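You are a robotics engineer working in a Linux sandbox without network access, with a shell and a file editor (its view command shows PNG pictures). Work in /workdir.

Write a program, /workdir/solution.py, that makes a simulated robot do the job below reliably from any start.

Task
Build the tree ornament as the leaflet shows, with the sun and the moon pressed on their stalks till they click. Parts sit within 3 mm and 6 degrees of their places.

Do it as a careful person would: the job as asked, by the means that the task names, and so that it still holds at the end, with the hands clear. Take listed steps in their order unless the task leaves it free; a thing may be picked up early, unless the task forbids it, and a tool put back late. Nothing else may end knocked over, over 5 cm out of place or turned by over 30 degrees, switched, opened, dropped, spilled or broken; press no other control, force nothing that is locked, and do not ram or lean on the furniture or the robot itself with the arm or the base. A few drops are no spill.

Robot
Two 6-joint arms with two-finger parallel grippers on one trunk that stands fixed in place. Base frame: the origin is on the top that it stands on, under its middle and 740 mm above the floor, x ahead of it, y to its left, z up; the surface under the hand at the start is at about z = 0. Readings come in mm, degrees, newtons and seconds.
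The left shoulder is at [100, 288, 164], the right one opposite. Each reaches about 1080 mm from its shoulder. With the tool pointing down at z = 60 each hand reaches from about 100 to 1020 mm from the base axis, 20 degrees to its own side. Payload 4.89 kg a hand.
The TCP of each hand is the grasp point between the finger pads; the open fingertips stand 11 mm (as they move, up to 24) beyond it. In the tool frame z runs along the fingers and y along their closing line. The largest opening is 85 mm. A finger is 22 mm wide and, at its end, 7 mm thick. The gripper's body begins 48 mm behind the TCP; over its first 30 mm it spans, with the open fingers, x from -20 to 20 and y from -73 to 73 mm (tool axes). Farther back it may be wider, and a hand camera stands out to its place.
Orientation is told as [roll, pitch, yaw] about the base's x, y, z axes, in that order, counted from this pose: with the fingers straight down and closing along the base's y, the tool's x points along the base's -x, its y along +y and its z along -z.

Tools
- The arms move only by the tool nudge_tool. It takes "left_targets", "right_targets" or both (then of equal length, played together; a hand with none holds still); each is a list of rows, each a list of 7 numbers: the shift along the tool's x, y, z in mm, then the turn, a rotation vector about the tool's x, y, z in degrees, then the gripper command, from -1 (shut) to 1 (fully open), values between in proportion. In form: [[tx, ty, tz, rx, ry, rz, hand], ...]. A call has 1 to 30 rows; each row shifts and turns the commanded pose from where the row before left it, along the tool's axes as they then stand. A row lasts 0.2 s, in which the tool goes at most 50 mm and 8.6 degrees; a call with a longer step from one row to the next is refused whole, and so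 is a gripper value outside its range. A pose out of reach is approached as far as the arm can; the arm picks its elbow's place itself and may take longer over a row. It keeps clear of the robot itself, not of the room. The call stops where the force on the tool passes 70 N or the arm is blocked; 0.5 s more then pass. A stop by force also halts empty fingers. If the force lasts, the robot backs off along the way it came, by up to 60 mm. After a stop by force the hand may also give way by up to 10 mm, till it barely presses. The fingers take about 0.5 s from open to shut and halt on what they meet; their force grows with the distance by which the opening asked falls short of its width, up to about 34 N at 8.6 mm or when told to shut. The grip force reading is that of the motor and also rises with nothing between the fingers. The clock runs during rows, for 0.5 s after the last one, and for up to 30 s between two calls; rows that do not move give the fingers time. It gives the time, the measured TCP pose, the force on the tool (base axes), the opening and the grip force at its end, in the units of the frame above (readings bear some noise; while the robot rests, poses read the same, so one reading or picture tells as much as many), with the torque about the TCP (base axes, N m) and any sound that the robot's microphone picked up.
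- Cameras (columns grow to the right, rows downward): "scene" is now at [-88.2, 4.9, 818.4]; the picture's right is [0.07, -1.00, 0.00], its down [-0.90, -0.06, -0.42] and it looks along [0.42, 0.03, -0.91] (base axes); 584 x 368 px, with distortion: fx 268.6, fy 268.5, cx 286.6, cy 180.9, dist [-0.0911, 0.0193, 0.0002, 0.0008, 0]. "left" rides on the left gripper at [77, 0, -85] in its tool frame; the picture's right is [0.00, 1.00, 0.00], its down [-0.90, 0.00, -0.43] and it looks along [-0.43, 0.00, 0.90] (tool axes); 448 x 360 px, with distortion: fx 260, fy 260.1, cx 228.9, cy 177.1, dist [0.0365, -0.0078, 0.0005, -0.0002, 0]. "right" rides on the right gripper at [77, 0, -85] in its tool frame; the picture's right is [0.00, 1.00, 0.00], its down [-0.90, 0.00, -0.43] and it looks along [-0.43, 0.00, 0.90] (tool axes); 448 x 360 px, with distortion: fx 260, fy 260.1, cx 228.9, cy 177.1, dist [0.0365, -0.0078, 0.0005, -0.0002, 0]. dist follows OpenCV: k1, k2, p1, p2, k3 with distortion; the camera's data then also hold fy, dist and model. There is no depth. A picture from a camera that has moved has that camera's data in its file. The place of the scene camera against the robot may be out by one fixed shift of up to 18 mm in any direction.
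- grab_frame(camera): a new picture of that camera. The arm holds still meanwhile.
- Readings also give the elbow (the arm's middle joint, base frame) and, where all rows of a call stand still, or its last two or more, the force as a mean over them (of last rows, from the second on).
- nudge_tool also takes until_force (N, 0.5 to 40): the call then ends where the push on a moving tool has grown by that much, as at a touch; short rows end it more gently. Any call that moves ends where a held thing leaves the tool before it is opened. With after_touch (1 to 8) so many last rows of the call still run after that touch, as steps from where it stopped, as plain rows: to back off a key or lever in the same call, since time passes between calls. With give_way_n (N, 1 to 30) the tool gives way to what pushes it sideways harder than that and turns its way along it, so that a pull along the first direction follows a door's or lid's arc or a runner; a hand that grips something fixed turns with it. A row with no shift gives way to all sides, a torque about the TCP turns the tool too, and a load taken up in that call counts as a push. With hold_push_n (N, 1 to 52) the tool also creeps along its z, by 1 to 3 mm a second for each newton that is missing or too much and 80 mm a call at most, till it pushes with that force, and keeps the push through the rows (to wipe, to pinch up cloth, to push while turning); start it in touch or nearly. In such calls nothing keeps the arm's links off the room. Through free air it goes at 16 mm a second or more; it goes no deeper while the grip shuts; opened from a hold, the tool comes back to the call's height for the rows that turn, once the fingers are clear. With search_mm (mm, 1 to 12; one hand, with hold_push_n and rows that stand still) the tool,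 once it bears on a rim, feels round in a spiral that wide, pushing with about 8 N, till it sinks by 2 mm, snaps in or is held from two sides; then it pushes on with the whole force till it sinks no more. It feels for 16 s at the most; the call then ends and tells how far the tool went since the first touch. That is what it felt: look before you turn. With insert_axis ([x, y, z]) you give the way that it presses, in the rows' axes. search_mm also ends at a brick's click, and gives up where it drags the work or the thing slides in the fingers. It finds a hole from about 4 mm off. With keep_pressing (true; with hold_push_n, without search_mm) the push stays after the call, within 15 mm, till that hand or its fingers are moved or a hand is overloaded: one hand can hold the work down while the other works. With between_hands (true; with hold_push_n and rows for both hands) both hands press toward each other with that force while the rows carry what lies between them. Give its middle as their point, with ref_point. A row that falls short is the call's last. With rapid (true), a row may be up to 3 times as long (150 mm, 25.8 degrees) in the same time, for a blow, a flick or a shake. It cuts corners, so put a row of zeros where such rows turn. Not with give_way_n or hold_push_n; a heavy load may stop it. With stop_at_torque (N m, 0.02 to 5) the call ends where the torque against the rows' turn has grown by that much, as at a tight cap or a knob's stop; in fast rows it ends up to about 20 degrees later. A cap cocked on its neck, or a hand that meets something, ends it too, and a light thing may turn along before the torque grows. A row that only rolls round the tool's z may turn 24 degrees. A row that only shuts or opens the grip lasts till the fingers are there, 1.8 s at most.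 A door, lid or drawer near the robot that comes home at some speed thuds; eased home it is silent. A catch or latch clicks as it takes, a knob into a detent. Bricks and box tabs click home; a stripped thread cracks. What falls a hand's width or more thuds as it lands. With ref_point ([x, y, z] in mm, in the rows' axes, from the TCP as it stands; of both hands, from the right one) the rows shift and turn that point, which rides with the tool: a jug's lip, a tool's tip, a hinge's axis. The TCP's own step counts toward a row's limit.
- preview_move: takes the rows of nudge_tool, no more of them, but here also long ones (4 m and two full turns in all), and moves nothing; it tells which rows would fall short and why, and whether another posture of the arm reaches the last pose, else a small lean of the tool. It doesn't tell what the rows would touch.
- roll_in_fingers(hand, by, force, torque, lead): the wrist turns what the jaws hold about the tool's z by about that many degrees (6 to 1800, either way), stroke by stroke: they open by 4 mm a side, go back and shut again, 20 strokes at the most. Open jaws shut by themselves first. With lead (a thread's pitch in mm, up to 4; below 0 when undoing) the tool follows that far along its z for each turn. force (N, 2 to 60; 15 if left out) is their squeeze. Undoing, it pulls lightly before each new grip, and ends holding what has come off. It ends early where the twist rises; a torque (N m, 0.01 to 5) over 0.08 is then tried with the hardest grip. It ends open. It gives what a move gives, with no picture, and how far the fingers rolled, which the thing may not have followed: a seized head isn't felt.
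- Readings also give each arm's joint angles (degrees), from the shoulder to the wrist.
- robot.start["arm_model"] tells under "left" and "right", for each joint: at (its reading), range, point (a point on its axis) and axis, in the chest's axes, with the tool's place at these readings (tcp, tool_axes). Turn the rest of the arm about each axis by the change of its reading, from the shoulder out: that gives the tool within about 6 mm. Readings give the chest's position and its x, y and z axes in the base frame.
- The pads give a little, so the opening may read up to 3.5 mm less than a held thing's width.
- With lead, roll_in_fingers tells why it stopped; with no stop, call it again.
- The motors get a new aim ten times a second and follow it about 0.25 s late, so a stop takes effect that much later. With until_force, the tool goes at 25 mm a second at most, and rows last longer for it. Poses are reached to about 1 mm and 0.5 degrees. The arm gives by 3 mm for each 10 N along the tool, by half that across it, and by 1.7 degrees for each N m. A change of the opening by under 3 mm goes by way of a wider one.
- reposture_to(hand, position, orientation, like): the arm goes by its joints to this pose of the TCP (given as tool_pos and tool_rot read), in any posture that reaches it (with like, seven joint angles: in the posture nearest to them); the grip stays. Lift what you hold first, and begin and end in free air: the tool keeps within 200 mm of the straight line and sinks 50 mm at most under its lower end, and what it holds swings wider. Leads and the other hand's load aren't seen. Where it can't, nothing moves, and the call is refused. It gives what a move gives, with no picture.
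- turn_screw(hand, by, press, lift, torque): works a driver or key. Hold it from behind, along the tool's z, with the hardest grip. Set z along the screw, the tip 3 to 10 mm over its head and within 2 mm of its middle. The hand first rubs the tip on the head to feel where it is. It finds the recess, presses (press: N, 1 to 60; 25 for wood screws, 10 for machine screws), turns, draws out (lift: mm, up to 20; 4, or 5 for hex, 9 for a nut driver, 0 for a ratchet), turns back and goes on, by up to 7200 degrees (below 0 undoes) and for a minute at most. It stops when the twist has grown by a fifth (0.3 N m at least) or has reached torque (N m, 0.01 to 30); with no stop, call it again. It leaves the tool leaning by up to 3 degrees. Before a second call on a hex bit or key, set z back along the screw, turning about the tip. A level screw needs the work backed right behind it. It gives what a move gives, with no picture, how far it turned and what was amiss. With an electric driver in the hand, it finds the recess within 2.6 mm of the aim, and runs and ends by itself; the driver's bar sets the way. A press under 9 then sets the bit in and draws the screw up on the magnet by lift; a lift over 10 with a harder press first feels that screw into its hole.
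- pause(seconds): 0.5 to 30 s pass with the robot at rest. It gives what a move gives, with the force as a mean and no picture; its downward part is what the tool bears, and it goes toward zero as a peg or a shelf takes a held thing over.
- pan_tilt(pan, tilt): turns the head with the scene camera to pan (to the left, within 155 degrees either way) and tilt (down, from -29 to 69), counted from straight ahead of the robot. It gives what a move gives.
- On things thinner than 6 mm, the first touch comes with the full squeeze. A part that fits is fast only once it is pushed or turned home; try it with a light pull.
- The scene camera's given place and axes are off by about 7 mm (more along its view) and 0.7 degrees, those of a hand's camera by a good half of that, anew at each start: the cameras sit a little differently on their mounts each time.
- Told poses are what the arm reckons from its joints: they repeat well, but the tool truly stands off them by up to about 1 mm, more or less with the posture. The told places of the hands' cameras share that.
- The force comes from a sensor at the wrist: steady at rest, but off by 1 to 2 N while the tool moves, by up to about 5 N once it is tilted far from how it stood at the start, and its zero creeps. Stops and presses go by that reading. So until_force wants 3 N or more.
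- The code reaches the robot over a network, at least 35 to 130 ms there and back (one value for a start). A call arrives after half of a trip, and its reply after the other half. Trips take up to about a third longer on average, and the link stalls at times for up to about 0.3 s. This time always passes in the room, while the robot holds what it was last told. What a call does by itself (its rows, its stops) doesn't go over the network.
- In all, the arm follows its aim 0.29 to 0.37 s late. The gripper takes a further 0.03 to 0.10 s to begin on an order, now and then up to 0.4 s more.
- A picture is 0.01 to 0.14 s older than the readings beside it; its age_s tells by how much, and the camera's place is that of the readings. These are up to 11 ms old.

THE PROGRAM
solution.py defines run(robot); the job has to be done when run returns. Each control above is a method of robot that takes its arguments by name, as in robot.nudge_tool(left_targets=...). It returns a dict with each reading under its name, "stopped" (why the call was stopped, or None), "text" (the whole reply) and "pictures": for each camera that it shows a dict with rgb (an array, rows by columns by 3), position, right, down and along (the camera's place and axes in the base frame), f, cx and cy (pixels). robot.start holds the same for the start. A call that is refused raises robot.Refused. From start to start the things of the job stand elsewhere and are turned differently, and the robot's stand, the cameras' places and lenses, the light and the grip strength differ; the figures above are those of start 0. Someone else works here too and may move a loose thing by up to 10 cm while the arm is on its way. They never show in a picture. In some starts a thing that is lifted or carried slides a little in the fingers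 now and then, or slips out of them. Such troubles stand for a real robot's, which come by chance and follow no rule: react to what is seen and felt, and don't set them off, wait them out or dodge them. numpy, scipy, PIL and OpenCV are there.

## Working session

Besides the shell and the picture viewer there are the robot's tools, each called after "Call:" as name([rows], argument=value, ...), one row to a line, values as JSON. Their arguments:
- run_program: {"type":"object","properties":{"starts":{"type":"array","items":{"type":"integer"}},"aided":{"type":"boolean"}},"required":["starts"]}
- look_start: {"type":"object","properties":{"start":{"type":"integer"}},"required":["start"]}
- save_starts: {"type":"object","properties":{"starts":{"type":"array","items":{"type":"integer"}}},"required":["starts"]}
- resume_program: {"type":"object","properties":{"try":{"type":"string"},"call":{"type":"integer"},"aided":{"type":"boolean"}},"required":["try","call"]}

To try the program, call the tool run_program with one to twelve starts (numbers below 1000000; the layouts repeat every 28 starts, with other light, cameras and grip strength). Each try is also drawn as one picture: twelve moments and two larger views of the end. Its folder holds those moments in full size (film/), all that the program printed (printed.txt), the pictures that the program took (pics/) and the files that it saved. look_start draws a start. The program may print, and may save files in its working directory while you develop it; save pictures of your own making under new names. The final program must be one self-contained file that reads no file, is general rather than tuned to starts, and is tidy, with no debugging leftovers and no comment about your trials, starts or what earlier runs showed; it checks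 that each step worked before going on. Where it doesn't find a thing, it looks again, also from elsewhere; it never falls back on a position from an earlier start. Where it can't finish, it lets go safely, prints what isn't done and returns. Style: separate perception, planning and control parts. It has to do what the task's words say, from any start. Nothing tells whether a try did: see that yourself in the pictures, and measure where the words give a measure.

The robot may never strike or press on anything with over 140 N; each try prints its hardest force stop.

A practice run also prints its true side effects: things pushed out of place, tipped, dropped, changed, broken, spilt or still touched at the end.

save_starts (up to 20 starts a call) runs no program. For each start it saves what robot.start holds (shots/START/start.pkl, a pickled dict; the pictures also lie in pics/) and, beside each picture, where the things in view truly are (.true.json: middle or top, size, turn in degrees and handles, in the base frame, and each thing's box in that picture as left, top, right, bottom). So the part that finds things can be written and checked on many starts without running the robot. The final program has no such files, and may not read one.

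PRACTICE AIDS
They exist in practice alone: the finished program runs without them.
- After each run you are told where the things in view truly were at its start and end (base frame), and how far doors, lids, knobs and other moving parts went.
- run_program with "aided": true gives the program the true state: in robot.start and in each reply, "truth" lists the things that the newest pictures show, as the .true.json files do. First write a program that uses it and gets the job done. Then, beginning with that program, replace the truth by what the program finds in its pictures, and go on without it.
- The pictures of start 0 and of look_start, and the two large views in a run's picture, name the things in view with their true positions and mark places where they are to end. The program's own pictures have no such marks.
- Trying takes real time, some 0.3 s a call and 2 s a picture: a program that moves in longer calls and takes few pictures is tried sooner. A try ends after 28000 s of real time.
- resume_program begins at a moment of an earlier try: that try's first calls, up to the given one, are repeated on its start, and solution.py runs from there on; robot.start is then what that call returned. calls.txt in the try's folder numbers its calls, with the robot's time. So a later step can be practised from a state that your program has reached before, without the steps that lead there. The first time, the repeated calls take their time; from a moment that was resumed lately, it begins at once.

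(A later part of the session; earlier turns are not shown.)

View /tmp/s173.png

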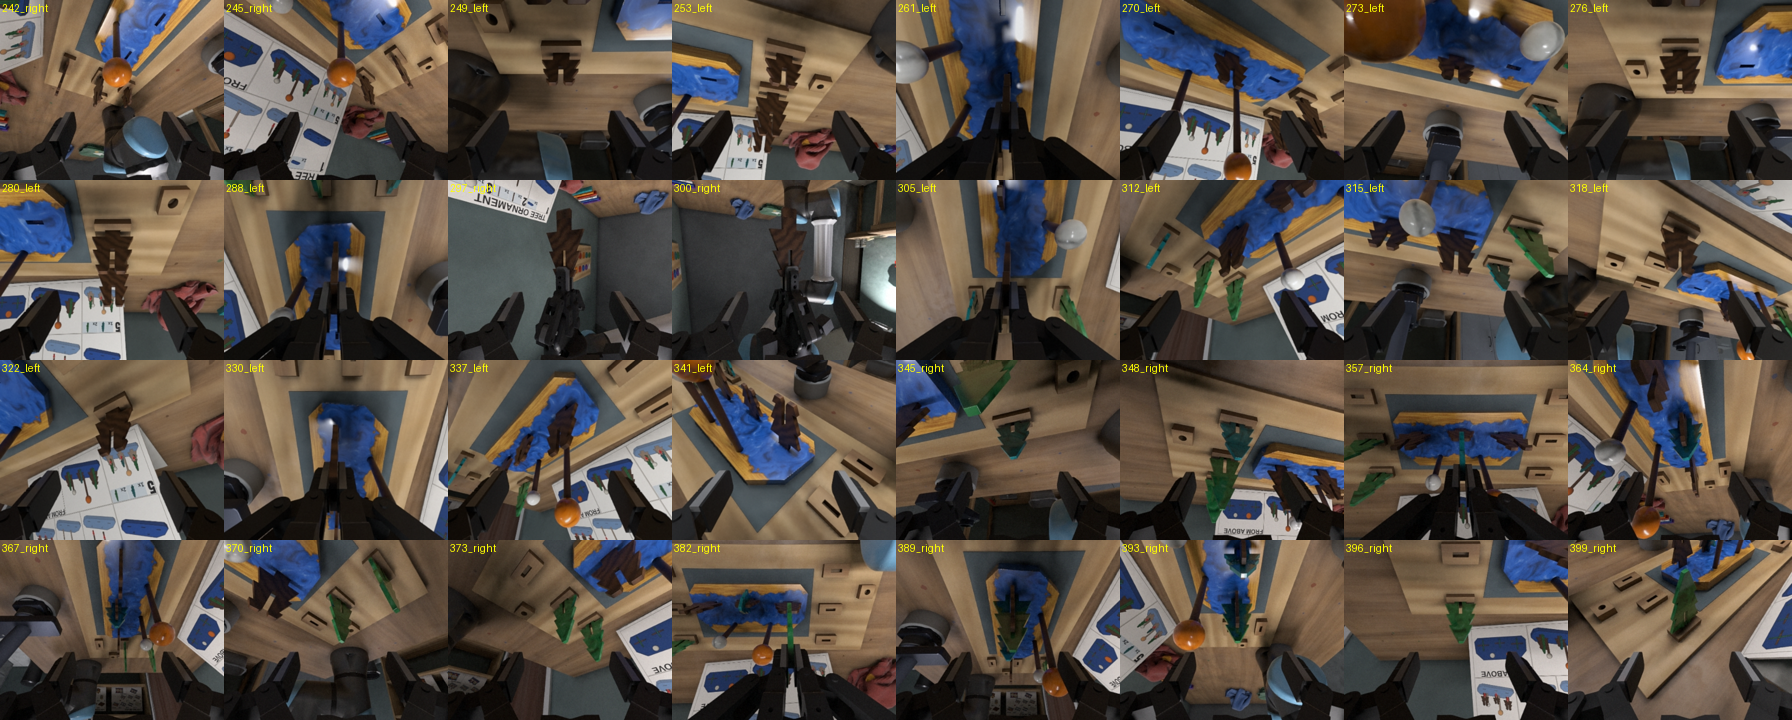

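View /tmp/s163.png

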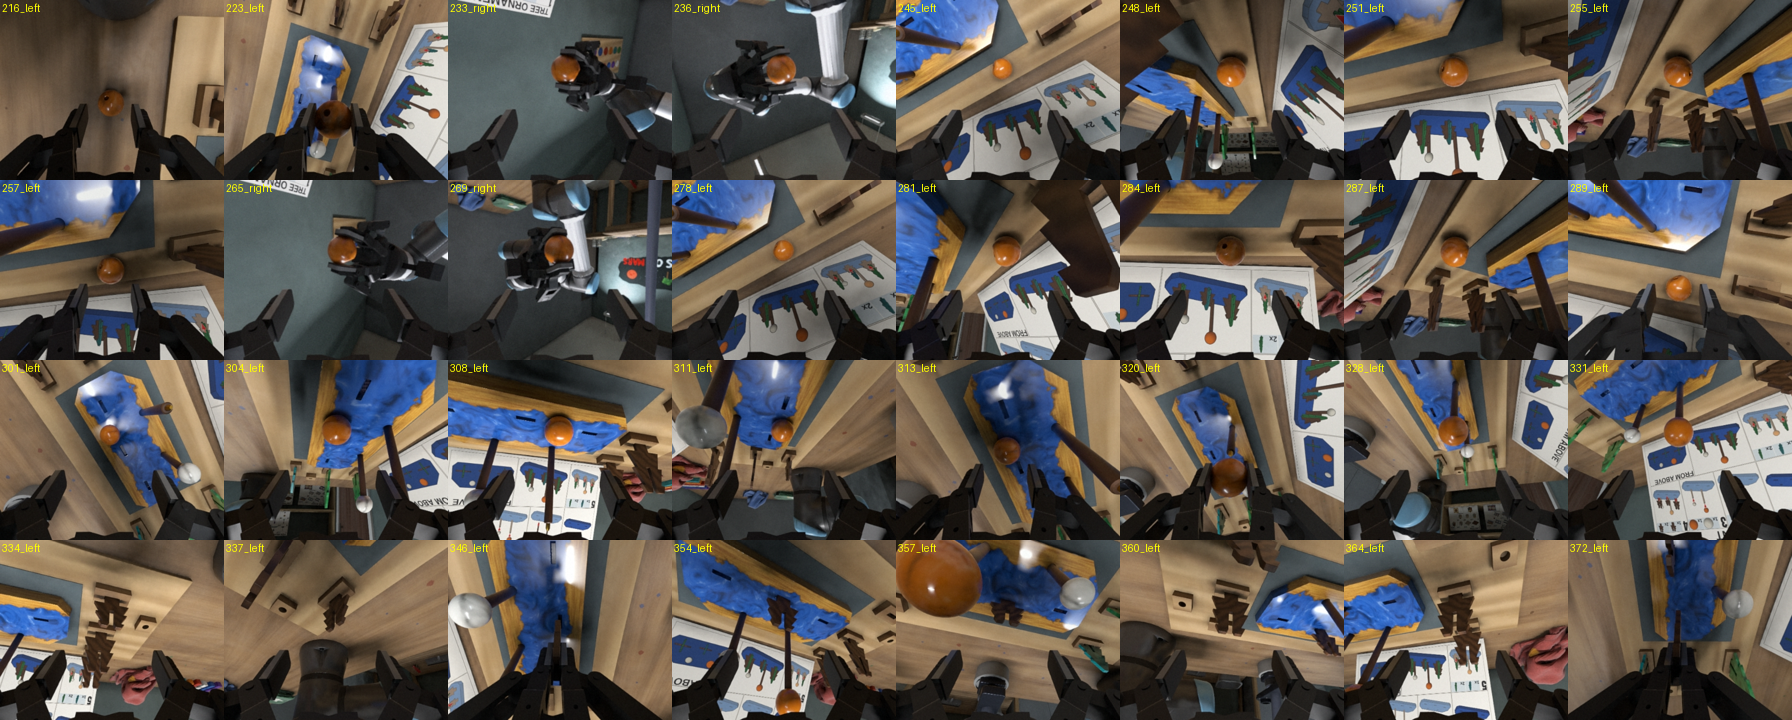

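```bash
cd /workdir && cmp solution.py runs/041_start175/solution.py && cmp solution.py runs/039_start148/solution.py && echo same; grep -n -E "open\(|pickle|truth|_log" solution.py; for k in "slipped" "did not go into" "taken another way" "no longer where" "cannot reach" "is built"; do echo "$k: $(cat runs/0{39,40,41}_*/printed.txt | grep -c "$k") times in $(grep -l "$k" runs/0{39,40,41}_*/printed.txt | wc -l) tries"; done
```

```text
same
slipped: 4 times in 3 tries
did not go into: 4 times in 3 tries
taken another way: 10 times in 5 tries
no longer where: 1 times in 1 tries
cannot reach: 5 times in 5 tries
is built: 28 times in 28 tries
```

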